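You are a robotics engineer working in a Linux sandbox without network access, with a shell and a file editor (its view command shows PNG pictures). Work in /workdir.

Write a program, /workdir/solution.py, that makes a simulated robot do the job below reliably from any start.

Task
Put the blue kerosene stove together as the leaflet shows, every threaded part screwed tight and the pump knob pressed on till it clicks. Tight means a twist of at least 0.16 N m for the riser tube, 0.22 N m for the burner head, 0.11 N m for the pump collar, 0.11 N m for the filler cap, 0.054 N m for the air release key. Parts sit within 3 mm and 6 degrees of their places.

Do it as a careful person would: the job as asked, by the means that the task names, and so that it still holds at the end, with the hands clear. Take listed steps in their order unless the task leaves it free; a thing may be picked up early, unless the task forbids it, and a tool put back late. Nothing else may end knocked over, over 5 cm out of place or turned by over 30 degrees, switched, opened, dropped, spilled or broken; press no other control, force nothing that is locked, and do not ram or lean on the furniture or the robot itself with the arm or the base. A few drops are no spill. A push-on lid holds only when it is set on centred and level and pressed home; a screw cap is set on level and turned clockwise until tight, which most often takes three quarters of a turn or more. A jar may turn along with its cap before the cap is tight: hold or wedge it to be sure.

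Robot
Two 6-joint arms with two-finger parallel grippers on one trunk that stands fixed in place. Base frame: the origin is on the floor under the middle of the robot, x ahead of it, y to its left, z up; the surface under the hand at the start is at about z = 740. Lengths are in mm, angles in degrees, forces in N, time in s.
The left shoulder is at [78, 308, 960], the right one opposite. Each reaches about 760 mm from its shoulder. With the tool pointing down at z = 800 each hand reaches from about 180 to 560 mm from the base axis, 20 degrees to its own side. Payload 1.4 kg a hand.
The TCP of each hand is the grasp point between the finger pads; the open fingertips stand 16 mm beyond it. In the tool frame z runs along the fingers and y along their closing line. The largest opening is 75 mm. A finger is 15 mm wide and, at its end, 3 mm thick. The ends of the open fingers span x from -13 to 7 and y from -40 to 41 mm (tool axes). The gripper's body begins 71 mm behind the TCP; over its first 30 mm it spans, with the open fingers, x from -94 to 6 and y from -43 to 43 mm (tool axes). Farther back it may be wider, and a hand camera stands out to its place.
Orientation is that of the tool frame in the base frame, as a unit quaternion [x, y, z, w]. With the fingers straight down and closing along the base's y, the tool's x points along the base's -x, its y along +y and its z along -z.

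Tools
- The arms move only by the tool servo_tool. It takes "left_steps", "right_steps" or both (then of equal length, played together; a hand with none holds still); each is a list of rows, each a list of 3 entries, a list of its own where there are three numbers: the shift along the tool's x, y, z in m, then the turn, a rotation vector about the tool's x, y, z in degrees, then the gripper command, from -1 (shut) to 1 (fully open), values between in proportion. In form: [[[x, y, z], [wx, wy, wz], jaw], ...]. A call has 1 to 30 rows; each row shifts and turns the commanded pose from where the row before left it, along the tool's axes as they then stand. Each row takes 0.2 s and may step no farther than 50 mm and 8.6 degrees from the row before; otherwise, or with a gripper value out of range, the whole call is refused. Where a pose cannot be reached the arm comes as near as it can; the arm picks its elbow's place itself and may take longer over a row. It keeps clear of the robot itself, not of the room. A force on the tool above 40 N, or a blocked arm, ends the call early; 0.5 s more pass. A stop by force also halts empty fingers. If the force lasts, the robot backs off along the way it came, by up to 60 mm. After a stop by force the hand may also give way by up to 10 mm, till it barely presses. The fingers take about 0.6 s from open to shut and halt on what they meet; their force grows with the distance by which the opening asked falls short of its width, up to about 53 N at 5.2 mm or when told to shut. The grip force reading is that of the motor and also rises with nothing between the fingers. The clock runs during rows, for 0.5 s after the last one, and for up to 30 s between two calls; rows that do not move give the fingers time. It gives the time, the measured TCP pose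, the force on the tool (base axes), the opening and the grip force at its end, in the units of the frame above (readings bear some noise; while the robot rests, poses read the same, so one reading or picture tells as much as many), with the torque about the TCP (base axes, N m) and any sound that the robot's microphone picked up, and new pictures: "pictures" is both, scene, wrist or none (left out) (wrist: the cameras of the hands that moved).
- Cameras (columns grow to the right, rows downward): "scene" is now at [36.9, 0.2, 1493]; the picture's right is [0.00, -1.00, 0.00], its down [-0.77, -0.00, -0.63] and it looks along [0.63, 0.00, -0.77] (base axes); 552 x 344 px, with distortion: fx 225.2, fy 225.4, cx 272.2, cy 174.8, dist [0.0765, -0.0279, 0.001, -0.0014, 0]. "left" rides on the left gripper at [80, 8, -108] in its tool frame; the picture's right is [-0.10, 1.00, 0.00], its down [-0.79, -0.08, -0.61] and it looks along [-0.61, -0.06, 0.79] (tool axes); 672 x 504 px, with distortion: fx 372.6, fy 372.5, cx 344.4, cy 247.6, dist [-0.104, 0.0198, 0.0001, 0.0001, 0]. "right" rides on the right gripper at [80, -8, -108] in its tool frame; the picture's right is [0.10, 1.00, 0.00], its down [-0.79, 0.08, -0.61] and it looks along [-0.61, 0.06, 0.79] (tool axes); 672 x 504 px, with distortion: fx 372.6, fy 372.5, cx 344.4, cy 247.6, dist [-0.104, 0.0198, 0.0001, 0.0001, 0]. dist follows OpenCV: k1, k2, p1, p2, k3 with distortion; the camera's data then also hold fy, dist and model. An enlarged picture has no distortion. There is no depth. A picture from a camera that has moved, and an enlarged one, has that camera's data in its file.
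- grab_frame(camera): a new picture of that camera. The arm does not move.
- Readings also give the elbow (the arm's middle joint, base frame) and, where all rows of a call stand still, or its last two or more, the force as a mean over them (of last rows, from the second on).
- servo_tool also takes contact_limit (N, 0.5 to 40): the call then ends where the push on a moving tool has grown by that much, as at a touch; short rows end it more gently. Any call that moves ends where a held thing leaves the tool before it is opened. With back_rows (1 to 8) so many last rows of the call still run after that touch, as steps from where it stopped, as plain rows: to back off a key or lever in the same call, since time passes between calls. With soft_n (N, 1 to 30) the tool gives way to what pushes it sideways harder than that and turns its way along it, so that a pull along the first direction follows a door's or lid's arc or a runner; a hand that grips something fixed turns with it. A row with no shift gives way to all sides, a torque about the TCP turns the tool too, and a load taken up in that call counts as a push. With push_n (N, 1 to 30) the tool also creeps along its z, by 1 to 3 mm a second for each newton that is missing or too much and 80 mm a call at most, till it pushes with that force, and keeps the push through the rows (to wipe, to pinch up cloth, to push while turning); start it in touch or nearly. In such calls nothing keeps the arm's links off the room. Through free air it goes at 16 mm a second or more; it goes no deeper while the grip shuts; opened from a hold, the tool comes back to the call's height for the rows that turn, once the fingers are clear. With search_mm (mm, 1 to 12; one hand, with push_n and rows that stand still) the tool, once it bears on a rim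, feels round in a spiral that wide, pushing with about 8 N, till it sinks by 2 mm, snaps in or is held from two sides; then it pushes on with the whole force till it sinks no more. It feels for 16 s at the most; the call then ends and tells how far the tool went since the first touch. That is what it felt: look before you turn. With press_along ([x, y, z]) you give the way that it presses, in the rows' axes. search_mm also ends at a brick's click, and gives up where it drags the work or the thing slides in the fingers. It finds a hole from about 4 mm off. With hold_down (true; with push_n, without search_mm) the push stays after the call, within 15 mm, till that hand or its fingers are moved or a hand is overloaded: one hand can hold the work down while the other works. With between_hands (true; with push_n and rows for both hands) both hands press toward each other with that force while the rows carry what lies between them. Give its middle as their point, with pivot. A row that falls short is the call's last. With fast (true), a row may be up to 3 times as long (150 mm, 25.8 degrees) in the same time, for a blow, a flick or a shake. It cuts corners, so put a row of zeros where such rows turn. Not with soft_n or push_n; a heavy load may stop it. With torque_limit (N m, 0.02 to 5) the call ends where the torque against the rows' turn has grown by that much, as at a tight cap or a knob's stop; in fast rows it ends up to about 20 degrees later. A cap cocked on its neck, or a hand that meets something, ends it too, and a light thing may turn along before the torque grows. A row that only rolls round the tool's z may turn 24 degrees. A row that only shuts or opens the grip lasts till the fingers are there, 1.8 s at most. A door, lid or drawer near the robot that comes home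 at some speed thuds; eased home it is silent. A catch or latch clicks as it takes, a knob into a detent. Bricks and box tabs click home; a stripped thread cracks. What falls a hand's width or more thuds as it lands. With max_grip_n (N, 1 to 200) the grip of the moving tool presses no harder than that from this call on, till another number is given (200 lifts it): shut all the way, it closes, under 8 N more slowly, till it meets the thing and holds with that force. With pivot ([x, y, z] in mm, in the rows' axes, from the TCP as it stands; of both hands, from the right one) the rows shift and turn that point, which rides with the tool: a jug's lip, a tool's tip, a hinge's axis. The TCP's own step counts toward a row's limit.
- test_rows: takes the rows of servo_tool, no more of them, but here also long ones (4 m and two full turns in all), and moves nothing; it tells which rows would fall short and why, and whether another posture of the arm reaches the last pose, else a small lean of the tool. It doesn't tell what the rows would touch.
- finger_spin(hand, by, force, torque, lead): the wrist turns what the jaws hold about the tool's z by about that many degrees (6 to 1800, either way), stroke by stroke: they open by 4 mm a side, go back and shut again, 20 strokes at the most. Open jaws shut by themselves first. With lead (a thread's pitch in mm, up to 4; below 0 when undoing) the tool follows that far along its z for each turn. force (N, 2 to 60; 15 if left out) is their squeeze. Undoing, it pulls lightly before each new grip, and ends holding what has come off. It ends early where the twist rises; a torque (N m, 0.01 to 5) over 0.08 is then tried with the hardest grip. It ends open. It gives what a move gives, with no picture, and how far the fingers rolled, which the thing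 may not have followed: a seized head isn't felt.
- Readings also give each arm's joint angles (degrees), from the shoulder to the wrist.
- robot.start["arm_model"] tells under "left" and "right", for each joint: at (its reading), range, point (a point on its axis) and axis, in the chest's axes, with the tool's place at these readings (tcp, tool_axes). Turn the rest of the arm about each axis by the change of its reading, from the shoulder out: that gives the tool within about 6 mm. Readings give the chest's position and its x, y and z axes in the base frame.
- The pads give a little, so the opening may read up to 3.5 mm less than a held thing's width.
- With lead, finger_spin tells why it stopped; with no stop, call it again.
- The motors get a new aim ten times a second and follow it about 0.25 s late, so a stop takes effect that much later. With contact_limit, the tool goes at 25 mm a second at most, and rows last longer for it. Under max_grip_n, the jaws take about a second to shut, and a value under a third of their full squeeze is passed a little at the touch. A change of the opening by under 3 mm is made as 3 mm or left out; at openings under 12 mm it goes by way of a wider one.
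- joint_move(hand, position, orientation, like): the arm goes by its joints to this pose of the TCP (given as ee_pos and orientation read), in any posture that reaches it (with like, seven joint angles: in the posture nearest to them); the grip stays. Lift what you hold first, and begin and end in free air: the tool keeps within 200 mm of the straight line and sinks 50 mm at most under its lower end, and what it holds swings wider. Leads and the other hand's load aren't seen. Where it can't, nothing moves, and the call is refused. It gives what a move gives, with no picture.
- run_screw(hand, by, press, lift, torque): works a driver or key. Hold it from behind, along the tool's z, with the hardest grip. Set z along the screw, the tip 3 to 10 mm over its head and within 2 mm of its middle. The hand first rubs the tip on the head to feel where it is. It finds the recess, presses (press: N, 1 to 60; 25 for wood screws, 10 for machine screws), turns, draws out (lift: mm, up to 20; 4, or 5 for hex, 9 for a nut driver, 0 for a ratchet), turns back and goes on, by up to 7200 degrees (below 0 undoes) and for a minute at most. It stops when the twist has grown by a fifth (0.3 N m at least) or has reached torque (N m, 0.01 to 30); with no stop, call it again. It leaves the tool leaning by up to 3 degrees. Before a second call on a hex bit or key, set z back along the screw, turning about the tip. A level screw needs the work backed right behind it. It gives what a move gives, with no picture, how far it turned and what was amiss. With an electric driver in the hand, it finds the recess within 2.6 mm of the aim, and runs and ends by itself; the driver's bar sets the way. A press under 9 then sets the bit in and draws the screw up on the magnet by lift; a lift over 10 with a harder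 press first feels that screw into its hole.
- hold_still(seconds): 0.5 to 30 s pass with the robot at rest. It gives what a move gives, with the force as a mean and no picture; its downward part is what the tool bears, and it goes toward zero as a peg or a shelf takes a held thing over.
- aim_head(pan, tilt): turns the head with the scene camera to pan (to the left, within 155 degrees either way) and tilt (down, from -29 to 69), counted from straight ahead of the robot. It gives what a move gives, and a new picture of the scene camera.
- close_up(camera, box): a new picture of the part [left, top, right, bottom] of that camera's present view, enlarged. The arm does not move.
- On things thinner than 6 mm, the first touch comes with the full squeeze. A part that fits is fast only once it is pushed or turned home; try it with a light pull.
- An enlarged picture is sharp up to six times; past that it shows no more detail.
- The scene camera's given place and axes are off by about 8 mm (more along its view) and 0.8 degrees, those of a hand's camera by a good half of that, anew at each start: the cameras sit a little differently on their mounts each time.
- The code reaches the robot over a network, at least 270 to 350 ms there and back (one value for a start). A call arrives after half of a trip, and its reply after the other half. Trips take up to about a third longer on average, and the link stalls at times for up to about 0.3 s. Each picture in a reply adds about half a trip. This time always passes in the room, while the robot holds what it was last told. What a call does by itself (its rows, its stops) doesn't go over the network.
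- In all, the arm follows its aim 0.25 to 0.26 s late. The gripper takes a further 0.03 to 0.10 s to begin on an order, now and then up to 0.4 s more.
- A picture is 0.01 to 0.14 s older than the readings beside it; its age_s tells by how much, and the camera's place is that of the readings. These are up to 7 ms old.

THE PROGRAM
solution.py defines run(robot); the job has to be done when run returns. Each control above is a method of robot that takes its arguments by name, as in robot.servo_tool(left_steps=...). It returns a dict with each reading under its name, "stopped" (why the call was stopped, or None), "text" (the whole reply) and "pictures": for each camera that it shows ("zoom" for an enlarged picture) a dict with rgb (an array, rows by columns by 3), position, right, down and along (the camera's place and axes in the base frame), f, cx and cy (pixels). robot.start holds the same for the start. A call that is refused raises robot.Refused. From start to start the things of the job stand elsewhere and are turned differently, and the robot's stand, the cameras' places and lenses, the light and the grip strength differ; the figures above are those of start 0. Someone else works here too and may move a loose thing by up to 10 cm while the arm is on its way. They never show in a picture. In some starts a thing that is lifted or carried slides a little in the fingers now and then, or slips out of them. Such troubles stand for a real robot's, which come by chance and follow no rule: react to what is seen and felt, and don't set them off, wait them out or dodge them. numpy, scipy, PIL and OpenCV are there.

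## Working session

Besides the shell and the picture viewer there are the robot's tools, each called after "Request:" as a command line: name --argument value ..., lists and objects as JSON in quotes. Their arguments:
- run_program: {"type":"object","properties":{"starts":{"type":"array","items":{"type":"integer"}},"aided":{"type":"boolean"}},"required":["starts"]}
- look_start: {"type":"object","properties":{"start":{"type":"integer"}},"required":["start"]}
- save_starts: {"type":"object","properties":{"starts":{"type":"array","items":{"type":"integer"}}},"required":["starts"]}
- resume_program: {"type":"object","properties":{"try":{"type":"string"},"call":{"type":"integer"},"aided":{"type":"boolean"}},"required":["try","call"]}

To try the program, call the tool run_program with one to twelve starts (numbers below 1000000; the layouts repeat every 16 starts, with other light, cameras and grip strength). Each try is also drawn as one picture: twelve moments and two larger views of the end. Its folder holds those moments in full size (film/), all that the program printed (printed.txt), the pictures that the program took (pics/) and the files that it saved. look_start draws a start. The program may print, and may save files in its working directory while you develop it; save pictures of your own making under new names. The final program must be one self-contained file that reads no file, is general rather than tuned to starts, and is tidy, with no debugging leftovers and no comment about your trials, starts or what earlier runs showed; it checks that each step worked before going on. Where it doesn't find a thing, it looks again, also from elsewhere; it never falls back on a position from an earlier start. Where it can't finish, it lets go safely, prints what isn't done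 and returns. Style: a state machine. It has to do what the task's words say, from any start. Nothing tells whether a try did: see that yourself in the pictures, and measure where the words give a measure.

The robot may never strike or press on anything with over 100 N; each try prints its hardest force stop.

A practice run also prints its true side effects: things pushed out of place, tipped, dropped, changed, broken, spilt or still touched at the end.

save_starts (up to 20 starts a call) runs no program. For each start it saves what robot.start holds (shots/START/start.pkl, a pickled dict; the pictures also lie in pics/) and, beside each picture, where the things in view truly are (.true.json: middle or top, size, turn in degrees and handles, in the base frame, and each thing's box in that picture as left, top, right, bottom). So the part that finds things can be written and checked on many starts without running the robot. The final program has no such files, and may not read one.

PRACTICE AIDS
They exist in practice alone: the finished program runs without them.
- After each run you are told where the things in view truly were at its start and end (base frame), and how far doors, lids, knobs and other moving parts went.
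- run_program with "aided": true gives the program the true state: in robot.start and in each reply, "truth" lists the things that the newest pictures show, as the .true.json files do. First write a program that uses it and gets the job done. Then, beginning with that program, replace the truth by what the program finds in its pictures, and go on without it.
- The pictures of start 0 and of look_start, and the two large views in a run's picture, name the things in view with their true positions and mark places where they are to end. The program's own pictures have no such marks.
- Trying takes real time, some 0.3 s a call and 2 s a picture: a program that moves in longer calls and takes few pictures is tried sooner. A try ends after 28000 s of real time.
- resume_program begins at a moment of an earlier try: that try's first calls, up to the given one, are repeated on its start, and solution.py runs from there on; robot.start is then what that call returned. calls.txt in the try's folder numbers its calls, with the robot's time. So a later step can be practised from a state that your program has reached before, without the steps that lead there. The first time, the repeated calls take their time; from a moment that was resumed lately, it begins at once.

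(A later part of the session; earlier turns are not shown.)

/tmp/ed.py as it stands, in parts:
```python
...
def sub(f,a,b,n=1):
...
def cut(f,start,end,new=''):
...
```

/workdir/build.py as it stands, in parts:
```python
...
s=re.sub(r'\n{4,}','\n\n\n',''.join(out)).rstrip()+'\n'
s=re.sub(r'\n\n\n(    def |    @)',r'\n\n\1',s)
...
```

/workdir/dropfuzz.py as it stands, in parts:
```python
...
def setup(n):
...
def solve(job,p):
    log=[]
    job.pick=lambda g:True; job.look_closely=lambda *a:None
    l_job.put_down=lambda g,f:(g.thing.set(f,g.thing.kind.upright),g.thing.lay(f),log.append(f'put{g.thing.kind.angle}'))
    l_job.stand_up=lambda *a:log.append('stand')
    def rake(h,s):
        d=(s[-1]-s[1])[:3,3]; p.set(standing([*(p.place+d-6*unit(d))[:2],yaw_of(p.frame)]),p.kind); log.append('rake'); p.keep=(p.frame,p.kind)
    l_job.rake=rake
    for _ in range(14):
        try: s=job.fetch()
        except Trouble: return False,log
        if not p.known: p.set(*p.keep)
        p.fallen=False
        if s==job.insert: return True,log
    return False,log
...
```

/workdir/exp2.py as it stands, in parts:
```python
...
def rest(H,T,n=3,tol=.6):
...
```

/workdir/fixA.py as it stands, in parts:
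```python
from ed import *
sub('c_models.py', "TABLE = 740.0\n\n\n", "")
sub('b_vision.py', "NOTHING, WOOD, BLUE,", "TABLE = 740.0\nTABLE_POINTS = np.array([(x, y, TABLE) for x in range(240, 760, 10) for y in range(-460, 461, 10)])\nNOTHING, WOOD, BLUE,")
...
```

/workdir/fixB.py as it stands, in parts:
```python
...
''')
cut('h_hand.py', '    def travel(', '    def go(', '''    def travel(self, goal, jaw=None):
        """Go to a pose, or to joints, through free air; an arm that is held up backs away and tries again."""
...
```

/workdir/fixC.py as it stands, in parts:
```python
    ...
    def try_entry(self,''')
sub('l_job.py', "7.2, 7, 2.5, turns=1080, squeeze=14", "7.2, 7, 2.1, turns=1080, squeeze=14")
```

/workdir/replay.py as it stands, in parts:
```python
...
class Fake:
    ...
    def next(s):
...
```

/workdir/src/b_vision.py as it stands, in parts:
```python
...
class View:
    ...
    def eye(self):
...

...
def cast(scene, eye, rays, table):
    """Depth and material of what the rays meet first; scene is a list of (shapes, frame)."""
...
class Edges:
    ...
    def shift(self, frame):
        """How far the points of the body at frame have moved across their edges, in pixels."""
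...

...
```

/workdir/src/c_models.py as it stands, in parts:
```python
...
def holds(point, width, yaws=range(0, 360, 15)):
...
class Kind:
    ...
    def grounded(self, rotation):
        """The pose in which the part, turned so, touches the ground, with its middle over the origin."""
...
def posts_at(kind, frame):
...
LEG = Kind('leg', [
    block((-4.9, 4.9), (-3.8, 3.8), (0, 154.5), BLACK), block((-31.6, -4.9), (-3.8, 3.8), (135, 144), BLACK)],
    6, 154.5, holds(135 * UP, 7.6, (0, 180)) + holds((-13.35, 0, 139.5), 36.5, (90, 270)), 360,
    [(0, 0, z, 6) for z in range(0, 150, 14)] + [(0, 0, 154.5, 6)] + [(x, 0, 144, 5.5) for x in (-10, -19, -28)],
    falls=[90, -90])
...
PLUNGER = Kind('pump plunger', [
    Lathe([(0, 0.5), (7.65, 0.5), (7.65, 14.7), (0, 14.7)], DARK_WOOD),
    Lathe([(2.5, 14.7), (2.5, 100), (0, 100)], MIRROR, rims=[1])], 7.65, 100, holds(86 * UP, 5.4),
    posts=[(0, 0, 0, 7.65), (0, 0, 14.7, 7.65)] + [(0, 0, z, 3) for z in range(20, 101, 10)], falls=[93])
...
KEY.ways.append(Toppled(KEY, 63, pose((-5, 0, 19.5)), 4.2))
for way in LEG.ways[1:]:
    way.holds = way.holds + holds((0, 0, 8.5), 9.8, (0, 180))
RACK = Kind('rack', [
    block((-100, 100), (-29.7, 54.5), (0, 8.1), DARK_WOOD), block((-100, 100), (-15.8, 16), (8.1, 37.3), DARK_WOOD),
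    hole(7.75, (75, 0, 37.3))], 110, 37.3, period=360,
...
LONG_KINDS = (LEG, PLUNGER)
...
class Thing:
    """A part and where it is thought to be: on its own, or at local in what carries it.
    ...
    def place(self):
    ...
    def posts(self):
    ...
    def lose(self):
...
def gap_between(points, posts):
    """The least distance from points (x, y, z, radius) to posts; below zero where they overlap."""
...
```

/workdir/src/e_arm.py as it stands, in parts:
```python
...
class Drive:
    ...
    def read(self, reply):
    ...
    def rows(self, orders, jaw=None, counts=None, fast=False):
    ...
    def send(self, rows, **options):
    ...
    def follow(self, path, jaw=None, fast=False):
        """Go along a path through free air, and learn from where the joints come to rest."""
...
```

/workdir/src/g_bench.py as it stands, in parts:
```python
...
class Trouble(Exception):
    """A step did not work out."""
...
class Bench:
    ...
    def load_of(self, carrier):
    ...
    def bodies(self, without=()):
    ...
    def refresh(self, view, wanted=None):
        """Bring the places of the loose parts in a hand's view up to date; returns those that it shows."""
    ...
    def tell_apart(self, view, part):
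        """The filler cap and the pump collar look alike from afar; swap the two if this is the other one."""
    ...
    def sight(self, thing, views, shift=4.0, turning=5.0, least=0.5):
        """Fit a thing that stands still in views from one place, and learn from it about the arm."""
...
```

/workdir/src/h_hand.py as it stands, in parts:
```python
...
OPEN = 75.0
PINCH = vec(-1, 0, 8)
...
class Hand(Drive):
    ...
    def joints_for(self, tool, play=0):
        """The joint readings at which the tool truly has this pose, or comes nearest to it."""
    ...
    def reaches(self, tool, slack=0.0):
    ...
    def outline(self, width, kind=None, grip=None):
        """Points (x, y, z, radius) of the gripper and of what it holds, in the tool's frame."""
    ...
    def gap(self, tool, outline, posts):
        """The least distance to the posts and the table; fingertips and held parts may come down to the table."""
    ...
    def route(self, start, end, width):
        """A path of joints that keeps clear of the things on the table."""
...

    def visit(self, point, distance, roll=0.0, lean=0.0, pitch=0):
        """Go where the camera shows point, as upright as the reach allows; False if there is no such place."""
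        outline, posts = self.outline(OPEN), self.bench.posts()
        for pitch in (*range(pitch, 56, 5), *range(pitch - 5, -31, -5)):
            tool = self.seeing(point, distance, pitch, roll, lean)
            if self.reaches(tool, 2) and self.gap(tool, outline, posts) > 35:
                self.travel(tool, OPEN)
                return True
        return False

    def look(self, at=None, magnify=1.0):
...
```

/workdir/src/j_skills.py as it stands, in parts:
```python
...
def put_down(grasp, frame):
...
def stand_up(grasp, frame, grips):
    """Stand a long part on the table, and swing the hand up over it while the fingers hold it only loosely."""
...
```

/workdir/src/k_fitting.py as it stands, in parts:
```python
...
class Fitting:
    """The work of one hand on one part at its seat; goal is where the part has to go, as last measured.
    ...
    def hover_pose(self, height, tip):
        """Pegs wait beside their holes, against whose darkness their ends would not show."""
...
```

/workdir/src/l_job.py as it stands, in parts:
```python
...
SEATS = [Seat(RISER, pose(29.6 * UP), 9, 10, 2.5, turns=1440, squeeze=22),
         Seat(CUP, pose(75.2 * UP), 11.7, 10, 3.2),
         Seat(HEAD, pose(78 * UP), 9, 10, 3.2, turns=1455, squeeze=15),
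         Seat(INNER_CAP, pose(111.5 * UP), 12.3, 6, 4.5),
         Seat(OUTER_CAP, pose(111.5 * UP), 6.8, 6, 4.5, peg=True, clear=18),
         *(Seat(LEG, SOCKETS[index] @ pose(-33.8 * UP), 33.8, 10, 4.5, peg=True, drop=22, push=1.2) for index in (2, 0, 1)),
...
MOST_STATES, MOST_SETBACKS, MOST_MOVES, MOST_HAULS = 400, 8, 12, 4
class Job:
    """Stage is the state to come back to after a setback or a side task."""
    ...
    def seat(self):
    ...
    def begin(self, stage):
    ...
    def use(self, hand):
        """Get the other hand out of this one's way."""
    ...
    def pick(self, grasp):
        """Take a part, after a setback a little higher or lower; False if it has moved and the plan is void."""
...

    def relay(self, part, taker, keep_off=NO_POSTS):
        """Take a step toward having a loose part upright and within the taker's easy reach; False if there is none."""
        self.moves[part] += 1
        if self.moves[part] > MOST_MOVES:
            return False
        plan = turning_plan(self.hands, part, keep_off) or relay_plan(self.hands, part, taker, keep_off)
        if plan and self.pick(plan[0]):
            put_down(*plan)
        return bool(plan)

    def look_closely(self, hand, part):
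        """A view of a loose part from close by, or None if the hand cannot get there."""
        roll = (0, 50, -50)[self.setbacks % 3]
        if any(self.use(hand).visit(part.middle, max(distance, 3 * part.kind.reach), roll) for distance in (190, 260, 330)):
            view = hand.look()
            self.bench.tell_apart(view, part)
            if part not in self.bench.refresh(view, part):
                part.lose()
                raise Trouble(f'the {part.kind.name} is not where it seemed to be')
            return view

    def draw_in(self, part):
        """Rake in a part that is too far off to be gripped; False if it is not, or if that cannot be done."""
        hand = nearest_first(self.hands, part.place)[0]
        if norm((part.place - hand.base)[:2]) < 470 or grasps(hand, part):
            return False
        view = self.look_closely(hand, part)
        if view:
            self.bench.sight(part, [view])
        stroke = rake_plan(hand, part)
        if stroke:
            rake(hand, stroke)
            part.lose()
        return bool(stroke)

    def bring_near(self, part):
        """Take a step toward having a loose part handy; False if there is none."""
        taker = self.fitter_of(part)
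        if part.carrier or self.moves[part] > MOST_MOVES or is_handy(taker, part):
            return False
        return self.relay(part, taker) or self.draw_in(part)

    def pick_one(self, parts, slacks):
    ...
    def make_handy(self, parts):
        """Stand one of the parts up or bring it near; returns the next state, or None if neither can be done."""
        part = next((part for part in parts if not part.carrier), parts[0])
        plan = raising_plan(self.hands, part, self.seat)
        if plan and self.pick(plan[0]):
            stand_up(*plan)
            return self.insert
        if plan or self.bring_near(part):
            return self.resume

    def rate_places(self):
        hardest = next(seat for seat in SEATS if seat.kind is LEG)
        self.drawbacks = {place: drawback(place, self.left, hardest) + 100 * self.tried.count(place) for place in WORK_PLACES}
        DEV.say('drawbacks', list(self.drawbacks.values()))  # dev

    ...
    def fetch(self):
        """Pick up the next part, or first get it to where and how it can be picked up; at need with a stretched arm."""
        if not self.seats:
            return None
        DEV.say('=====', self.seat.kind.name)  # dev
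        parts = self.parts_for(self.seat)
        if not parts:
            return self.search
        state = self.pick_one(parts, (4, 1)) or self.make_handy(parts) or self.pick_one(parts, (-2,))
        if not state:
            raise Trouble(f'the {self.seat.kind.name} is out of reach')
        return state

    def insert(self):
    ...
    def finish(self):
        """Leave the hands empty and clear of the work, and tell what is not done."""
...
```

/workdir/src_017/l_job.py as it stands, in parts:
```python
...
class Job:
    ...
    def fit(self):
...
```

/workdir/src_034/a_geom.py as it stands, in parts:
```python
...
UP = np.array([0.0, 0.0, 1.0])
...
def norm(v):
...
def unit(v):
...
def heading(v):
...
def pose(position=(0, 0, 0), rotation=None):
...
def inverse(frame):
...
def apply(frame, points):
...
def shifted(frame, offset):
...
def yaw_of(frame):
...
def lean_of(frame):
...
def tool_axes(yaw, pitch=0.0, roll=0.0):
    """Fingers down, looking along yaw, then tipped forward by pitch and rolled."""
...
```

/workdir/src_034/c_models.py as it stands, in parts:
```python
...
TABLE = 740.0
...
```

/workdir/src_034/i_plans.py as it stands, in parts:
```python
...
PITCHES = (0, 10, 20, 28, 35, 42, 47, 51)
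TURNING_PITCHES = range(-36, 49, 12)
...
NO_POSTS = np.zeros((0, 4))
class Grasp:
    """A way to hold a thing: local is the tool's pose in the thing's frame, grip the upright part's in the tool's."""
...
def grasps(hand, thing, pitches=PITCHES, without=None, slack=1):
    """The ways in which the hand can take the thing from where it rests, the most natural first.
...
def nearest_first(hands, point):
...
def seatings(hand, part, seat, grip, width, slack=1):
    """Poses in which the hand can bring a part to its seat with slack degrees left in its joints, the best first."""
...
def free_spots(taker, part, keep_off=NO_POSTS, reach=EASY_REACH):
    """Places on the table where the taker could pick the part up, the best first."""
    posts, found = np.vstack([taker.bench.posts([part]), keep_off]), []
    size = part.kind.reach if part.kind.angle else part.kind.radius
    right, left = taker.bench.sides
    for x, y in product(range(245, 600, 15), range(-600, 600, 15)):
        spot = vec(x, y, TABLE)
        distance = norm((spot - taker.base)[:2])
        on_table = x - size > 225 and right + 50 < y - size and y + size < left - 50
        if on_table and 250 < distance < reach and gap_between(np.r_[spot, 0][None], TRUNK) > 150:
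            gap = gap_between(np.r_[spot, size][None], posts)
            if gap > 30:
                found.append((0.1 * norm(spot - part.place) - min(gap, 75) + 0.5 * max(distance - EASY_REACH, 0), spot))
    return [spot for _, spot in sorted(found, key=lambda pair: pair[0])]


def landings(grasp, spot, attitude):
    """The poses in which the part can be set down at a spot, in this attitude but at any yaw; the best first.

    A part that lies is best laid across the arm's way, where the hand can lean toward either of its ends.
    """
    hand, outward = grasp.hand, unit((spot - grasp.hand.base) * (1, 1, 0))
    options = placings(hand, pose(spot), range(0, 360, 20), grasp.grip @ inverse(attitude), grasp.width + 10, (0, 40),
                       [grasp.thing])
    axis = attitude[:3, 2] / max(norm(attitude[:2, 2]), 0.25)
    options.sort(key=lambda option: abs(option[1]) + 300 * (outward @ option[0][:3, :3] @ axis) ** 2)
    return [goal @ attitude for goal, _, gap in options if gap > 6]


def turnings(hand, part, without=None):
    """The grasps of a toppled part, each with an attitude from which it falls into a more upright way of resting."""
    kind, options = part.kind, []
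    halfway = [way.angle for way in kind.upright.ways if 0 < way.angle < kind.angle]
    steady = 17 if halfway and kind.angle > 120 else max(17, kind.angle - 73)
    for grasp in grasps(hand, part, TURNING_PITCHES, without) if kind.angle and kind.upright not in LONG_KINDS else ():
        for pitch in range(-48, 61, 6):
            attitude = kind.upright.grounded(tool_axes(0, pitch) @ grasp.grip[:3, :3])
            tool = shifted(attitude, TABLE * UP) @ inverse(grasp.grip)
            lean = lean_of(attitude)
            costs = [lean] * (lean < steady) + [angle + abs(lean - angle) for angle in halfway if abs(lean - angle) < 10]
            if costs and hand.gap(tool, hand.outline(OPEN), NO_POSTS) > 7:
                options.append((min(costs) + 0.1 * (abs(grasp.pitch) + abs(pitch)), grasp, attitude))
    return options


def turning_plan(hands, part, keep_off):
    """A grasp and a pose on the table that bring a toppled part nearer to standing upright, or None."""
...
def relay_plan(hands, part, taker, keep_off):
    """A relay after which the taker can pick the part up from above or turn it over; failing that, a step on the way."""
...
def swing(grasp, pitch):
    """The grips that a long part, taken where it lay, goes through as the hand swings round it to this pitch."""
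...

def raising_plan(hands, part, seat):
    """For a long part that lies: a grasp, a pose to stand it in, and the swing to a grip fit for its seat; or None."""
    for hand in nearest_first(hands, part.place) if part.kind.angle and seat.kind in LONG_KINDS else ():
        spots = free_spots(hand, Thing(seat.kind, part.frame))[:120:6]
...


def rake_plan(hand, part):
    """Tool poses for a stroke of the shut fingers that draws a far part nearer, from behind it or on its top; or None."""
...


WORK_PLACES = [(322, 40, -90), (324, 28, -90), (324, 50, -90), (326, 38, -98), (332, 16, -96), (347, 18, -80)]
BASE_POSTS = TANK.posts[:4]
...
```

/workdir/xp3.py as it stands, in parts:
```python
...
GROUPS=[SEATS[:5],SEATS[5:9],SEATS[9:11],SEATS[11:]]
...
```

```bash
cd /workdir; cat > fixD.py <<'EOF'
from ed import *
cut('i_plans.py','def raising_plan(','def rake_plan(','''def raising(grasp, seat):
    """For a long part that lies, taken by its head: a pose to stand it in, and the swing to a grip fit for its seat."""
    hand, part = grasp.hand, grasp.thing
    swings = (swing(grasp, pitch) for pitch in PITCHES if apply(inverse(grasp.grip), PINCH)[2] > 80)
    for grips in islice((grips for grips in swings if seatings(hand, part, seat, grips[-1], grasp.width)), 2):
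        for spot in free_spots(hand, Thing(seat.kind, part.frame))[:120:6]:
            for goal in landings(grasp, spot, np.eye(4)):
                if all(hand.reaches(goal @ inverse(grip), 2) for grip in grips):
                    return grasp, goal, grips


def raising_plan(hands, part, seat):
    ways = (grasp for hand in nearest_first(hands, part.place) for grasp in grasps(hand, part, TURNING_PITCHES))
    return next(filter(None, (raising(grasp, seat) for grasp in ways)), None)


def laying_plan(hands, part, seat):
    """For a long part that cannot be raised from where it lies: a grasp, and a pose on the table from which it can."""
    for hand in nearest_first(hands, part.place):
        ways = grasps(hand, part, TURNING_PITCHES)[:12:3]
        trials = [Grasp(hand, part, *hold, pitch) for hold in part.kind.holds[:2] for pitch in (-24, 24) if ways]
        good = [trial for trial in trials if raising(trial, seat)]
        for grasp, spot in product(ways, free_spots(hand, part)[:120:8]):
            for goal in landings(grasp, spot, grasp.rest):
                landed = Thing(part.kind, goal @ inverse(part.kind.rest))
                if any(np.allclose(way.local, trial.local) for trial in good for way in grasps(hand, landed, [trial.pitch], part, 5)):
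                    return grasp, goal


''')
sub('i_plans.py',"    size = part.kind.reach if part.kind.angle else part.kind.radius\n","    size = min(part.kind.reach, 40) if part.kind.angle else part.kind.radius\n")
sub('i_plans.py','''    return [goal @ attitude for goal, _, gap in options if gap > 6]
''','''    posts = hand.bench.posts([grasp.thing])

    def has_room(frame):
        footprint = posts_at(grasp.thing.kind.upright, frame)
        footprint[:, 2] = TABLE
        return footprint[:, 0].min() > 228 and gap_between(footprint, posts) > 18
    return [goal @ attitude for goal, _, gap in options if gap > 6 and has_room(goal @ attitude)]
''')
sub('c_models.py','''for way in LEG.ways[1:]:
    way.holds = way.holds + holds((0, 0, 8.5), 9.8, (0, 180))
''','''for way in LEG.ways[1:]:
    way.holds += [hold for along in (0, 30, -30, -55) for hold in holds((way.rest[0, 2] * along, 0, 8.5), 9.8, (0, 180))]
PLUNGER.ways[1].holds += holds((-42, 0, 8.5), 15.3, (0, 180)) + holds((-5, 0, 6), 5.4, (0, 180))
''')
cut('l_job.py','        plan = raising_plan(self.hands, part, self.seat)','    def rate_places','''        if part.kind.angle and part.kind.upright in LONG_KINDS:
            plan = raising_plan(self.hands, part, self.seat)
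            if plan and self.pick(plan[0]):
                stand_up(*plan)
                return self.insert
            if plan or self.shift(part, laying_plan(self.hands, part, self.seat)):
                return self.resume
        return self.resume if self.bring_near(part) else None

''')
cut('l_job.py','    def relay(self','    def look_closely','''    def shift(self, part, plan):
        """Carry out a plan (grasp, pose on the table); False if there is none, or if the part was moved too often."""
        self.moves[part] += 1
        if not plan or self.moves[part] > MOST_MOVES:
            return False
        if self.pick(plan[0]):
            put_down(*plan)
        return True

    def relay(self, part, taker, keep_off=NO_POSTS):
        """Take a step toward having a loose part upright and within the taker's easy reach; False if there is none."""
        return self.shift(part, turning_plan(self.hands, part, keep_off) or relay_plan(self.hands, part, taker, keep_off))

''')
EOF
python3 fixD.py; cat > t1.py <<'EOF'
import sys; sys.path[:0]=['/workdir','/workdir/src']
from l_job import *
np.set_printoptions(precision=1,suppress=True)
for k in LONG_KINDS:
  for w in k.ways[1:]:
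    print(k.name,w.rest[:3].round(2).tolist())
    for h,wd in w.holds[::2]: print('  ',h[:3,3],yaw_of(h),wd,apply(inverse(w.rest),h[:3,3]))
EOF
python3 t1.py
L=$(grep -h "BAD.*\(leg\|plunger\)" df0.txt df1.txt | cut -d' ' -f2); set -- $L; A="${@:1:20}"; B="${@:21}"; (OMP_NUM_THREADS=1 timeout 500 python3 dropfuzz.py $A > dg0.txt 2>&1 &); OMP_NUM_THREADS=1 timeout 500 python3 dropfuzz.py $B > dg1.txt 2>&1; sleep 10; cat dg0.txt dg1.txt
```

```text
leg [[-0.0, -0.0, 1.0, -77.25], [1.0, -0.0, 0.0, 0.0], [0.0, 1.0, 0.0, 3.8]]
   [ 62.2 -13.3   6. ] 0.0 36.5 [-13.3   2.2 139.5]
   [0.  0.  8.5] 0.0 9.8 [ 0.   4.7 77.2]
   [30.   0.   8.5] 0.0 9.8 [  0.    4.7 107.2]
   [-30.    0.    8.5] 0.0 9.8 [ 0.   4.7 47.2]
   [-55.    0.    8.5] 0.0 9.8 [ 0.   4.7 22.2]
leg [[-0.0, -0.0, -1.0, 77.25], [1.0, -0.0, 0.0, 0.0], [-0.0, -1.0, 0.0, 3.8]]
   [-62.2 -13.3   6. ] 0.0 36.5 [-13.4  -2.2 139.5]
   [-0.   0.   8.5] 0.0 9.8 [-0.  -4.7 77.2]
   [-30.    0.    8.5] 0.0 9.8 [ -0.   -4.7 107.2]
   [30.   0.   8.5] 0.0 9.8 [-0.  -4.7 47.2]
   [55.   0.   8.5] 0.0 9.8 [-0.  -4.7 22.2]
pump plunger [[-0.05, 0.01, 1.0, -49.93], [0.26, 0.97, 0.0, 0.0], [-0.96, 0.26, -0.05, 8.15]]
   [36.  0.  6.] 0.0 5.4 [-2.3  0.6 85.9]
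   [-42.    0.    8.5] 0.0 15.3 [-0.7  0.2  7.9]
   [-5.  0.  6.] 0.0 5.4 [-0.2  0.1 45. ]
OK  1 leg way 90 at [422. 109. 740.] yaw 135 gap 20 ['put90', 'stand'] 4
OK  9 leg way 90 at [360. 290. 740.] yaw -102 gap 19 ['put90', 'stand'] 5
OK  16 leg way 90 at [369. 260. 740.] yaw 100 gap 3 ['put90', 'stand'] 4
OK  24 leg way 90 at [335. 176. 740.] yaw -155 gap 14 ['stand'] 2
OK  40 leg way 90 at [339. 411. 740.] yaw -140 gap 8 ['put90', 'stand'] 3
OK  43 leg way 90 at [342. 190. 740.] yaw 162 gap 27 ['put90', 'stand'] 3
OK  46 leg way 90 at [321. 154. 740.] yaw 174 gap 13 ['put90', 'stand'] 3
OK  56 leg way 90 at [329. 249. 740.] yaw -102 gap 17 ['put90', 'stand'] 5
OK  61 leg way 90 at [339. 218. 740.] yaw 142 gap 0 ['put90', 'stand'] 3
OK  62 leg way 90 at [309. 162. 740.] yaw 8 gap 3 ['put90', 'stand'] 4
OK  76 leg way 90 at [311. 168. 740.] yaw -141 gap 7 ['put90', 'stand'] 5
OK  88 leg way 90 at [357. 209. 740.] yaw -81 gap 4 ['put90', 'stand'] 4
OK  96 pump plunger way 93 at [432. 178. 740.] yaw 17 gap 36 ['put93', 'stand'] 6
OK  106 leg way 90 at [359. 245. 740.] yaw 133 gap 13 ['put90', 'stand'] 3
OK  118 leg way 90 at [324. 180. 740.] yaw -21 gap 5 ['put90', 'stand'] 3
OK  125 leg way 90 at [379. 140. 740.] yaw 178 gap 2 ['put90', 'stand'] 3
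OK  129 leg way 90 at [357. 262. 740.] yaw -76 gap 3 ['put90', 'stand'] 4
OK  141 leg way 90 at [295. 152. 740.] yaw -139 gap 3 ['put90', 'stand'] 4
OK  145 leg way 90 at [343. 159. 740.] yaw 157 gap 18 ['put90', 'stand'] 3
OK  158 leg way 90 at [308. 295. 740.] yaw -75 gap 0 ['put90', 'stand'] 4
OK  170 pump plunger way 93 at [393. 154. 740.] yaw -66 gap 17 ['put93', 'stand'] 5
OK  171 pump plunger way 93 at [408. 150. 740.] yaw -162 gap 6 ['put93', 'stand'] 5
OK  173 pump plunger way 93 at [296. 164. 740.] yaw -132 gap 8 ['put93', 'stand'] 5
OK  189 leg way 90 at [365. 191. 740.] yaw 20 gap 16 ['put90', 'stand'] 3
OK  192 pump plunger way 93 at [414. 162. 740.] yaw -161 gap 18 ['put93', 'stand'] 5
OK  205 leg way 90 at [355. 139. 740.] yaw 160 gap 4 ['put90', 'stand'] 3
OK  206 leg way 90 at [300. 355. 740.] yaw -99 gap 14 ['put90', 'stand'] 5
OK  221 leg way 90 at [307. 215. 740.] yaw 122 gap 12 ['stand'] 2
OK  222 leg way 90 at [310. 217. 740.] yaw -93 gap 1 ['put90', 'stand'] 5
OK  224 pump plunger way 93 at [385. 166. 740.] yaw -75 gap 12 ['put93', 'stand'] 5
OK  234 leg way 90 at [441.  22. 740.] yaw 68 gap 5 ['put90', 'stand'] 6
OK  241 leg way 90 at [390. 150. 740.] yaw -63 gap 10 ['put90', 'stand'] 4
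OK  248 leg way 90 at [339. 241. 740.] yaw -85 gap 17 ['stand'] 2
OK  256 leg way 90 at [455. -10. 740.] yaw 53 gap 6 ['put90', 'stand'] 3
OK  263 pump plunger way 93 at [391. 150. 740.] yaw 150 gap 8 ['put93', 'stand'] 4
OK  266 leg way 90 at [313. 198. 740.] yaw 19 gap 12 ['put90', 'stand'] 3
OK  280 leg way 90 at [432. 214. 740.] yaw 7 gap 23 ['put90', 'stand'] 3
OK  299 pump plunger way 93 at [404. 212. 740.] yaw 4 gap 11 ['put93', 'stand'] 4
```

```bash
cd /workdir; cat > fixE.py <<'EOF'
from ed import *
sub('i_plans.py','''    swings = (swing(grasp, pitch) for pitch in PITCHES if apply(inverse(grasp.grip), PINCH)[2] > 80)
''','''    by_head = norm(apply(grasp.grip, seat.kind.holds[-1][0][:3, 3]) - PINCH) < 6
    swings = (swing(grasp, pitch) for pitch in PITCHES if by_head)
''')
sub('c_models.py',"for along in (0, 30, -30, -55) for hold in holds((way.rest[0, 2] * along, 0, 8.5), 9.8, (0, 180))]","for along in (0, 35, -35) for hold in holds((along, 0, 8.5), 9.8, (0, 180))]")
EOF
python3 fixE.py; cat > dd3.py <<'EOF'
import sys; N=list(map(int,sys.argv[1:])); sys.argv=sys.argv[:1]
exec(open('/workdir/dropfuzz.py').read().split("if __name__")[0])
np.set_printoptions(precision=1,suppress=True)
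for n in N:
    job,p=setup(n); hand=job.right; kind=p.kind
    print(n,kind.name,kind.angle,kind.height,[(h[:3,3],w) for h,w in kind.holds[:2]])
    for g in grasps(hand,p,TURNING_PITCHES):
        row=[]
        for pitch in range(-48,61,12):
            attitude = kind.upright.grounded(tool_axes(0, pitch) @ g.grip[:3, :3])
            tool = shifted(attitude, TABLE * UP) @ inverse(g.grip)
            row.append(f'{lean_of(attitude):.0f}/{hand.gap(tool, hand.outline(OPEN), NO_POSTS):.0f}')
        print('  ',g.pitch,round(yaw_of(g.local)),' '.join(row))
EOF
OMP_NUM_THREADS=1 python3 dd3.py 114 37; grep -h "head" df0.txt df1.txt | sort -k5,6 | cut -c1-150; grep -ho "recognise burner head [0-9]*" runs/0*/dev.txt | sort | uniq -c
```

```text
114 burner head 165 48.460995426668234 [(array([ 3.1,  0. , 11.7]), 50.2), (array([ 3.1,  0. , 11.7]), 50.2)]
   0 0 117/0 129/23 141/25 153/22 165/19 177/17 171/17 159/19 147/20 135/-9
   -12 0 129/-1 141/20 153/22 165/18 177/19 171/18 159/19 147/23 135/23 123/-7
   12 0 105/1 117/24 129/28 141/26 153/23 165/18 177/17 171/16 159/16 147/-13
   24 0 93/1 105/25 117/30 129/29 141/27 153/22 165/17 177/16 171/13 159/-17
   36 0 81/1 93/25 105/31 117/30 129/30 141/26 153/21 165/17 177/13 171/-19
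   -24 0 141/-4 153/16 165/17 177/18 171/19 159/20 147/23 135/26 123/25 111/-6
37 burner head 165 48.460995426668234 [(array([ 3.1,  0. , 11.7]), 50.2), (array([ 3.1,  0. , 11.7]), 50.2)]
   0 180 147/-6 159/14 171/17 177/18 165/19 153/22 141/25 129/27 117/26 105/-6
   12 180 135/-3 147/18 159/19 171/18 177/19 165/18 153/21 141/25 129/24 117/-6
   -12 180 159/-10 171/12 177/17 165/18 153/23 141/26 129/28 117/29 105/27 93/-6
   24 180 123/-0 135/21 147/23 159/20 171/19 177/17 165/17 153/21 141/21 129/-8
   36 180 111/1 123/24 135/27 147/24 159/21 171/18 177/17 165/17 153/18 141/-11
   48 180 99/1 111/25 123/29 135/27 147/25 159/20 171/17 177/16 165/14 153/-15
OK  295 burner head way 0 at [ 417. -266.  740.] yaw 74 gap 79 [] 1
OK  297 burner head way 0 at [ 360. -267.  740.] yaw 51 gap 56 [] 1
OK  60 burner head way 0 at [ 392. -277.  740.] yaw -49 gap 42 [] 1
OK  65 burner head way 0 at [ 396. -199.  740.] yaw 100 gap 13 [] 1
BAD 114 burner head way 165 at [ 389. -284.  740.] yaw -141 gap 64 ['put165', 'put165', 'put165', 'put165', 'put165', 'put165', 'put165', 'put165', 'p
BAD 14 burner head way 165 at [ 313. -311.  740.] yaw -129 gap 51 ['put165', 'put165', 'put165', 'put165', 'put165', 'put165', 'put165', 'put165', 'pu
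BAD 213 burner head way 165 at [ 484. -268.  740.] yaw -8 gap 12 ['put165', 'put165', 'put165', 'put165', 'put165', 'put165', 'put165', 'put165', 'put
BAD 219 burner head way 165 at [ 414. -184.  740.] yaw 81 gap 17 ['put165', 'put165', 'put165', 'put165', 'put165', 'put165', 'put165', 'put165', 'put
BAD 255 burner head way 165 at [ 406. -304.  740.] yaw -145 gap 43 ['put165', 'put165', 'put165', 'put165', 'put165', 'put165', 'put165', 'put165', 'p
BAD 37 burner head way 165 at [ 441. -310.  740.] yaw 23 gap 51 ['put165', 'put165', 'put165', 'put165', 'put165', 'put165', 'put165', 'put165', 'put1
BAD 74 burner head way 165 at [ 448. -190.  740.] yaw -157 gap 41 ['put165', 'put165', 'put165', 'put165', 'put165', 'put165', 'put165', 'put165', 'pu
BAD 259 burner head way 64 at [ 369. -209.  740.] yaw 11 gap 2 [] 1
OK  112 burner head way 64 at [ 403. -336.  740.] yaw -74 gap 42 ['put0'] 1
OK  202 burner head way 64 at [ 407. -224.  740.] yaw 108 gap 25 ['put0'] 1
OK  211 burner head way 64 at [ 404. -197.  740.] yaw -3 gap 3 ['put0'] 1
OK  231 burner head way 64 at [ 374. -285.  740.] yaw 120 gap 62 ['put0'] 1
      4 recognise burner head 0
      1 recognise burner head 165
      6 recognise burner head 64
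```

```bash
cd /workdir; cat xp4.py; cat > fixF.py <<'EOF'
from ed import *
sub('i_plans.py','''            costs = [lean] * (lean < steady) + [angle + abs(lean - angle) for angle in halfway if abs(lean - angle) < 10]
''','''            costs = [angle + abs(lean - angle) for angle in halfway if -10 < lean - angle < 0.3 * (kind.angle - angle)]
            costs += [lean] * (lean < steady)
''')
cut('i_plans.py','def rake_plan(','WORK_PLACES =','''def strokes(hand, part, way, length, hooks):
    """Tool poses for strokes of the shut fingers along way, one for each hook (fingertip, axes) that is free and in reach."""
    posts, outline = hand.bench.posts([part]), hand.outline(0)
    for tip, axes in hooks:
        above = part.place[2] + part.kind.height + 20 - tip[2]
        stroke = [pose(tip + shift, axes) @ pose(-15.5 * UP) for shift in (above * UP, 0, length / 2 * way, length * way)]
        if all(hand.reaches(tool) for tool in stroke) and all(hand.gap(tool, outline, posts) > -3 for tool in stroke):
            yield stroke


def rake_plan(hand, part):
    """A stroke that draws a far part nearer, from behind it or on its top; or None."""
    outward, top = unit((part.place - hand.base) * (1, 1, 0)), part.place + max(part.kind.height - 10, 4) * UP
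    ways = product(np.arange(part.kind.radius + 12, -5, -2), (40, 50, 56, 62, 66, 69), (0, 90, -90))
    hooks = ((top + beyond * outward, tool_axes(heading(outward), pitch, roll)) for beyond, pitch, roll in ways)
    return next(strokes(hand, part, -outward, 90, hooks), None)


def nudge_plan(hand, part):
    """A stroke that pushes a hemmed-in part out toward the open table, or None."""
    posts, footprint = hand.bench.posts([part]), part.posts
    posts, footprint[:, 2] = posts[posts[:, 2] > part.place[2] + 0.5], part.place[2]

    def room(way, distance):
        return gap_between(footprint + np.r_[distance * way, 0], posts)
    ways = [way for way in map(toward, range(0, 360, 20))
            if part.place[0] + 100 * way[0] > 240 and min(room(way, distance) for distance in (10, 25, 40)) > -3]
    leanings = [tool_axes(yaw, pitch, roll) for pitch in (0, 20, 35) for yaw in range(0, 360, 30) for roll in (0, 90, -90)]
    for way in sorted(ways, key=lambda way: -room(way, 55)):
        tip = part.place + 5 * UP - (max(footprint[:, 3] - (footprint[:, :3] - part.place) @ way) + 11) * way
        for stroke in strokes(hand, part, way, 60, ((tip, axes) for axes in leanings)):
            return stroke


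''')
sub('h_hand.py','''    def visit(self, point, distance, roll=0.0, lean=0.0, pitch=0):
        """Go where the camera shows point, as upright as the reach allows; False if there is no such place."""
''','''    def visit(self, point, distance, roll=0.0, lean=0.0, pitch=0, past=()):
        """Go where the camera shows point past these bodies, as upright as the reach allows; False if there is no such place."""
''')
sub('h_hand.py','''            if self.reaches(tool, 2) and self.gap(tool, outline, posts) > 35:
''','''            eye = apply(tool, self.mount[:3, 3])
            in_sight = not past or cast(past, eye, unit(point - eye)[None], TABLE)[0][0] > distance
            if in_sight and self.reaches(tool, 2) and self.gap(tool, outline, posts) > 35:
''')
cut('l_job.py','    def look_closely','    def bring_near','''    def look_closely(self, part):
        """Look at a loose part from close by, after each setback from another side; returns the hand and its view."""
        rolls, others = np.roll((0, 50, -50, 90, -90), -self.setbacks), self.bench.bodies([part])
        for hand, roll, distance in product(nearest_first(self.hands, part.place), rolls, (190, 260, 330)):
            if self.use(hand).visit(part.middle, max(distance, 3 * part.kind.reach), roll, past=others):
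                view = hand.look()
                self.bench.tell_apart(view, part)
                if part not in self.bench.refresh(view, part):
                    part.lose()
                    raise Trouble(f'the {part.kind.name} is not where it seemed to be')
                return hand, view
        return None, None

    def push(self, part, planner):
        """Move a part that cannot be gripped by a stroke of the fingers; False if the planner finds none."""
        view = self.look_closely(part)[1]
        if view:
            self.bench.sight(part, [view])
        for hand in nearest_first(self.hands, part.place):
            stroke = planner(hand, part)
            if stroke:
                rake(self.use(hand), stroke)
                part.lose()
                return True
        return False

''')
sub('l_job.py','''        return self.relay(part, taker) or self.draw_in(part)
''','''        hand = nearest_first(self.hands, part.place)[0]
        too_far = norm((part.place - hand.base)[:2]) > 470 and not grasps(hand, part)
        return self.relay(part, taker) or too_far and self.push(part, rake_plan)
''')
sub('l_job.py','''        if not state:
            raise Trouble(f'the {self.seat.kind.name} is out of reach')
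        return state
''','''        if state:
            return state
        if any(self.push(part, nudge_plan) for part in parts if not part.carrier and self.moves[part] < MOST_MOVES):
            return self.resume
        raise Trouble(f'the {self.seat.kind.name} is out of reach')
''')
sub('l_job.py','''        hand = nearest_first(self.hands, part.place)[0]
        if self.look_closely(hand, part):
''','''        hand = self.look_closely(part)[0]
        if hand:
''')
EOF
python3 fixF.py; sed -i 's/job.look_closely=lambda \*a:None/job.look_closely=lambda *a:(None,None); job.use=lambda h:h/' dropfuzz.py
L=$(grep -h "BAD" df0.txt df1.txt | cut -d' ' -f2); set -- $L; A="${@:1:27}"; B="${@:28}"; (OMP_NUM_THREADS=1 timeout 500 python3 dropfuzz.py $A > dg0.txt 2>&1 &); OMP_NUM_THREADS=1 timeout 500 python3 dropfuzz.py $B > dg1.txt 2>&1; sleep 20; cat dg0.txt dg1.txt | grep -v "OK.*\(leg\|plunger\).*'stand'"
```

```text
import traceback, devlog, os
PLAN={402:'B',407:'B',409:'B',413:'B', 403:'FP',405:'FP',412:'FP', 400:'Ll',410:'lL', 415:'T',431:'T',406:'T', 4:'BFP',15:'T',0:'Ll'}
SUB=dict(B=SEATS[:5],L=SEATS[5:9],F=SEATS[9:11],P=SEATS[11:],l=SEATS[11:12],T=[])
done=set()
def trials(f):
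    if id(f.seat) in done or 'l' in PLAN[DEV.start]: return
    done.add(id(f.seat)); k=f.seat.kind; sg=1 if DEV.start%4<2 else -1; t=f.seat.tip; base=f.tip
    L={RISER:[(tp,a,b) for a,b in ((0,0),(0,1.8),(0,-1.8),(-2*sg,0)) for tp in (10,6,14)],
       CUP:[(10,0,0),(6,0,0),(14,0,1.8*sg),(10,0,-1.8*sg)], HEAD:[(10,0,0),(6,0,0),(14,0,0),(6,0,1.8*sg),(10,0,-1.8*sg),(14,0,1.8*sg)],
       INNER_CAP:[(6,0,2*sg),(10,0,-2*sg)],OUTER_CAP:[(4,0,2*sg),(7,0,-2*sg)],
       FILLER_CAP:[(5,0,1.8*sg),(8,0,-1.8*sg),(5,-2*sg,0)],KEY:[(7,0,0),(11,0,0),(7,0,1.5*sg),(11,0,-1.5*sg),(7,-2*sg,0)],
       PLUNGER:[(8,0,2*sg),(8,0,-2*sg)],COLLAR:[(6,0,1.5*sg),(6,0,0),(9,0,-1.5*sg)],KNOB:[(10,0,0),(6,0,0),(10,0,1.5*sg),(6,0,-1.5*sg)]}.get(k,[])
    h=f.seat.clear-COLLAR_DEPTH if k is COLLAR else f.seat.entry; f.press_home=lambda:True
    try:
        for n,(tp,a,b) in enumerate(L):
            if n and n%3==0:
                f.hand.go(f.rising(f.seat.clear+12),step=6); f.hand.go(f.hover_pose(f.seat.clear,base),step=10); f.measure()
            tp=tp*base/t if t else 0
            if not f.hand.reaches(f.tool(h,tip=tp),0): continue
            DEV.say('TRIAL',k.name,tp,a,b); f.try_entry(h,a*f.way+b*np.cross(UP,f.way),tp)
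    finally: del f.press_home
    if L: f.hand.go(f.rising(f.seat.clear+12),step=6); f.hand.go(f.hover_pose(f.seat.clear,base),step=10); f.measure(); DEV.say('REAL')
def verdict(f,v): DEV.say(' VERDICT',f.name,bool(v),DEV.truth(f.name,f.seat.local[:2,3]),f.seat.local[:3,3])
DROPS={400:[(LEG,0,0),(LEG,0,0),(LEG,25,14),None,(LEG,60,90),None,None,None,(PLUNGER,0,0),(PLUNGER,0,0)],410:[(PLUNGER,0,0),(PLUNGER,30,70),None,(LEG,0,0),(LEG,8,5),None,(LEG,0,0),None,(LEG,40,40)],0:[(LEG,0,0),(LEG,60,90)]}
def taken(grasp):
    L=DROPS.get(DEV.start); hand=grasp.hand
    if not L or grasp.thing.kind not in LONG_KINDS or grasp.carrier is not hand.bench.rack: return
    d=L.pop(0)
    if d and d[0] is grasp.thing.kind:
        DEV.say('DROP',d[0].name,d[1:])
        if d[1]: hand.go(shifted(hand.frame,d[1]*UP+d[2]*unit((hand.bench.tank.place-hand.frame[:3,3])*(1,1,0))),step=12)
        hand.send(hand.rows([hand.order]*4,grasp.width+8)); hand.send(hand.rows([hand.order]*2,0)); hand.look(); DEV.say('DROPPED',DEV.truth(d[0].name))
        raise Trouble('dropped')
def steps(job,state,until):
    for _ in range(40):
        if state is None or state==until: return
        DEV.say('STATE',state.__name__)
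        try: state=state()
        except (Trouble,job.robot.Refused) as t:
            DEV.say('SETBACK',repr(t)[:150]); job.setbacks+=1; state=job.recover if job.setbacks<6 else None
def topple(job,part,flip):
    hand=nearest_first(job.hands,part.place)[0]
    g=next(iter(grasps(hand,part,(-36,))+grasps(hand,part,(-20,))+grasps(hand,part,(0,))),None)
    if not g: return
    if not job.pick(g): return topple(job,part,flip)
    for spot in free_spots(hand,part)[:90:3]:
        if norm((spot-hand.base)[:2])<340 or abs(spot[1])>470 or spot[0]<330: continue
        for pitch in ((64,58) if flip else (g.pitch+70,45)):
            tool=pose(spot+35*UP,tool_axes(heading(spot-hand.base),pitch,0))
            tool=next((t for t in (tool,shifted(tool,15*UP),shifted(tool,30*UP)) if hand.reaches(t,1) and hand.gap(t,hand.outline(75),hand.bench.posts([part]))>8),None)
            if tool is not None:
                hand.travel(tool); DEV.say('TOPPLE',part.kind.name,round(lean_of(part.frame)),part.place); part.lose(); hand.let_go(75); withdraw(hand); return
    set_aside(g)
def turn_over(job):
    steps(job,job.survey,job.lay_out if DEV.start%16==15 else job.clear_way); job.hauls=1
    order=[RISER,OUTER_CAP,COLLAR,HEAD,KEY,KNOB,INNER_CAP,CUP,FILLER_CAP]; n=DEV.start%3*3; order=order[n:]+order[:n]
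    todo=[(k,None) for k in ((OUTER_CAP,KNOB) if DEV.start%16==15 else ())]+[(k,(i+DEV.start)%2 or k is CUP) for i,k in enumerate(order)]+[(k,(i+DEV.start+1)%2) for i,k in enumerate(order)]
    for k,flip in todo:
        part=next(p for p in job.bench.parts if p.kind.upright is k); job.moves.clear(); state=dict(flip=flip)
        def right():
            if not part.known: return job.search
            if job.moves[part]<5 and (part.kind.angle or not is_handy(nearest_first(job.hands,part.place)[0],part)):
                if job.relay(part,nearest_first(job.hands,part.place)[0]) or job.draw_in(part): return job.resume
            if state['flip'] is not None and not part.kind.angle:
                f,state['flip']=state['flip'],None; topple(job,part,f); job.moves.clear(); return job.resume
            DEV.say('RESULT',k.name,part.kind.angle,DEV.truth(k.name))
        DEV.say('=====',k.name,flip); job.begin(right); steps(job,right,None)
        for p in job.bench.missing: job.bench.parts.remove(p) if p is part else None
def run(robot):
    global MOST_SETBACKS
    devlog.Log.limit=1300 if 'mock' not in os.getcwd() else 2400; robot=DEV.begin(robot); job=Job(robot)
    DEV.hooks.update(trials=trials,verdict=verdict,taken=taken)
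    MOST_SETBACKS=6; groups=[SUB[g] for g in PLAN[DEV.start]]
    job.seats=[s for g in groups for s in g]
    for _ in range(4):
        try:
            try: job.run() if job.seats else turn_over(job)
            except Exception: DEV.say(traceback.format_exc())
            job.finish()
        except devlog.Cut: DEV.say('CUT'); break
        except Exception: DEV.say(traceback.format_exc())
        if not job.seats or job.stage not in (job.fetch,job.check): break
        bad=[job.seat] if job.seat.kind is LEG else next(g for g in groups if job.seat in g); DEV.say('SKIP',job.seat.kind.name)
        for p in job.bench.load_of(None):
            if p.fallen or not p.known or p.kind.angle: job.bench.parts.remove(p)
        job.seats=[s for s in job.seats if s not in bad and (s.kind is not RING or job.seat.kind is not LEG)]; job.setbacks=0; job.stage=job.fetch
OK  13 pump collar way 180 at [ 403. -147.  740.] yaw 28 gap 2 ['put90', 'put0', 'put0'] 4
OK  14 burner head way 165 at [ 313. -311.  740.] yaw -129 gap 51 ['put64', 'put0'] 1
OK  37 burner head way 165 at [ 441. -310.  740.] yaw 23 gap 51 ['put165', 'put64', 'put0'] 1
OK  74 burner head way 165 at [ 448. -190.  740.] yaw -157 gap 41 ['put165', 'put64', 'put0'] 2
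OK  81 riser tube way 0 at [ 402. -111.  740.] yaw 160 gap 0 ['rake'] 3
BAD 105 inner burner cap way 90 at [384.  35. 749.] yaw 143 gap 0 ['rake'] 4
OK  114 burner head way 165 at [ 389. -284.  740.] yaw -141 gap 64 ['put64', 'put0'] 1
OK  128 filler cap way 101 at [ 286. -216.  740.] yaw 29 gap 12 ['rake', 'put101', 'put0'] 3
BAD 147 riser tube way 90 at [355. -38. 749.] yaw -81 gap 0 ['rake'] 3
OK  160 riser tube way 0 at [ 405. -117.  740.] yaw -178 gap 3 ['rake'] 4
OK  200 riser tube way 0 at [ 276. -193.  740.] yaw 133 gap 2 ['rake'] 3
OK  213 burner head way 165 at [ 484. -268.  740.] yaw -8 gap 12 ['put165', 'put64', 'put0'] 2
OK  219 burner head way 165 at [ 414. -184.  740.] yaw 81 gap 17 ['put165', 'put64', 'put0'] 2
OK  228 filler cap way 101 at [ 416. -117.  740.] yaw -90 gap 11 ['rake', 'put0'] 3
BAD 238 filler cap way 101 at [ 322. -148.  844.] yaw -55 gap 0 ['rake'] 2
OK  254 outer burner cap way 90 at [342. -86. 844.] yaw -152 gap 0 ['rake', 'put90', 'put0'] 2
OK  255 burner head way 165 at [ 406. -304.  740.] yaw -145 gap 43 ['put64', 'put0'] 1
OK  259 burner head way 64 at [ 369. -209.  740.] yaw 11 gap 2 ['rake', 'put0'] 2
```

```bash
cd /workdir; cat > xp5.py <<'EOF'
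exec(open('/workdir/xp3.py').read().split('def run(')[0])
DROPS={}
def taken(grasp):
    job,hand,part=DEV.job,grasp.hand,grasp.thing
    if job.stage!=job.fetch or part.kind is not job.seat.kind or SEATS.index(job.seat) not in DROPS: return
    try: fit=Fitting(grasp,job.seat)
    except Trouble: return
    f=DROPS.pop(SEATS.index(job.seat))
    path=hand.route(hand.joints,hand.joints_for(fit.hover_pose(job.seat.clear,fit.tip)),hand.jaw)
    path=[j for a,b in zip([hand.joints]+path,path) for j in np.linspace(a,b,4)[1:]]
    hand.follow(path[:max(1,int(f*len(path)))][::-3][::-1],fast=True)
    DEV.say('DROP',part.kind.name,f,part.place)
    hand.send(hand.rows([hand.order]*4,min(grasp.width+8,75))); part.carrier,c=None,part.carrier; hand.send(hand.rows([hand.order]*2,0)); part.carrier=c
    raise Trouble('let drop')
def run(robot):
    devlog.Log.limit=3000 if 'mock' not in os.getcwd() else 4000; robot=DEV.begin(robot); job=DEV.job=Job(robot)
    DEV.hooks.update(verdict=verdict,taken=taken)
    R=np.random.default_rng(DEV.start)
    if DEV.start not in (550,552,561):
        n=DEV.start
        DROPS.update({(5,11,7,6,11)[n%5]:R.uniform(.15,.6),(0,2,3,4,1,2)[n%6]:R.uniform(.5,.85),(9,10,12,13)[n%4]:R.uniform(.6,.95)})
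    for _ in range(4):
        try:
            try: job.run()
            except Exception: DEV.say(traceback.format_exc())
            job.finish()
        except devlog.Cut: DEV.say('CUT'); break
        except Exception: DEV.say(traceback.format_exc())
        if not job.seats or job.stage not in (job.fetch,job.check): break
        bad=next(g for g in GROUPS if job.seat in g); DEV.say('SKIP',job.seat.kind.name)
        for p in job.bench.load_of(None):
            if (p.fallen or not p.known) and any(s.kind is p.kind.upright for s in bad): job.bench.parts.remove(p)
        job.seats=[s for s in job.seats if s not in bad]; job.setbacks=0; job.stage=job.fetch
EOF
python3 build.py xp5.py; (OMP_NUM_THREADS=1 timeout 560 python3 mock.py 3 > m0.txt 2>&1 &); OMP_NUM_THREADS=1 timeout 560 sh -c 'python3 fuzz.py 1009 1009; python3 fuzz.py 1018 1018' ; cat m0.txt; grep -c Traceback runs/mock_start3/dev.txt; grep "DROP\|SETBACK\|SKIP" runs/mock_start3/dev.txt | cut -c1-150
```

```text
3062 lines
1009 BAD 591 s cpu 93 [] {'let drop': 1, 'the burner head is not where it seemed to be': 2, 'the burner head is out of reach': 6} Not done: burner head, inner burner cap, outer burner cap, l 
1018 OK  1355 s cpu 104 [('slip', 142, 'filler cap', 101), ('slip', 1172, 'pump collar', 0)] {'the filler cap has slipped in the fingers': 1, 'let drop': 2, 'the pump collar has slipped in the fingers': 1}  
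Setback: let drop
Setback: let drop
Setback: let drop
The stove is put together.
3 sim 1281 pics 145 cpu 106 MB 874
0
486s c244 p48 DROP outer burner cap .58 [439.7 -196.1 843.0]
489s c246 p48 SETBACK Trouble('let drop')
601s c316 p64 DROP leg .19 [505.7 352.5 897.2]
604s c318 p64 SETBACK Trouble('let drop')
1157s c614 p117 DROP pump knob .88 [379.1 -163.2 921.7]
1160s c616 p117 SETBACK Trouble('let drop')
```

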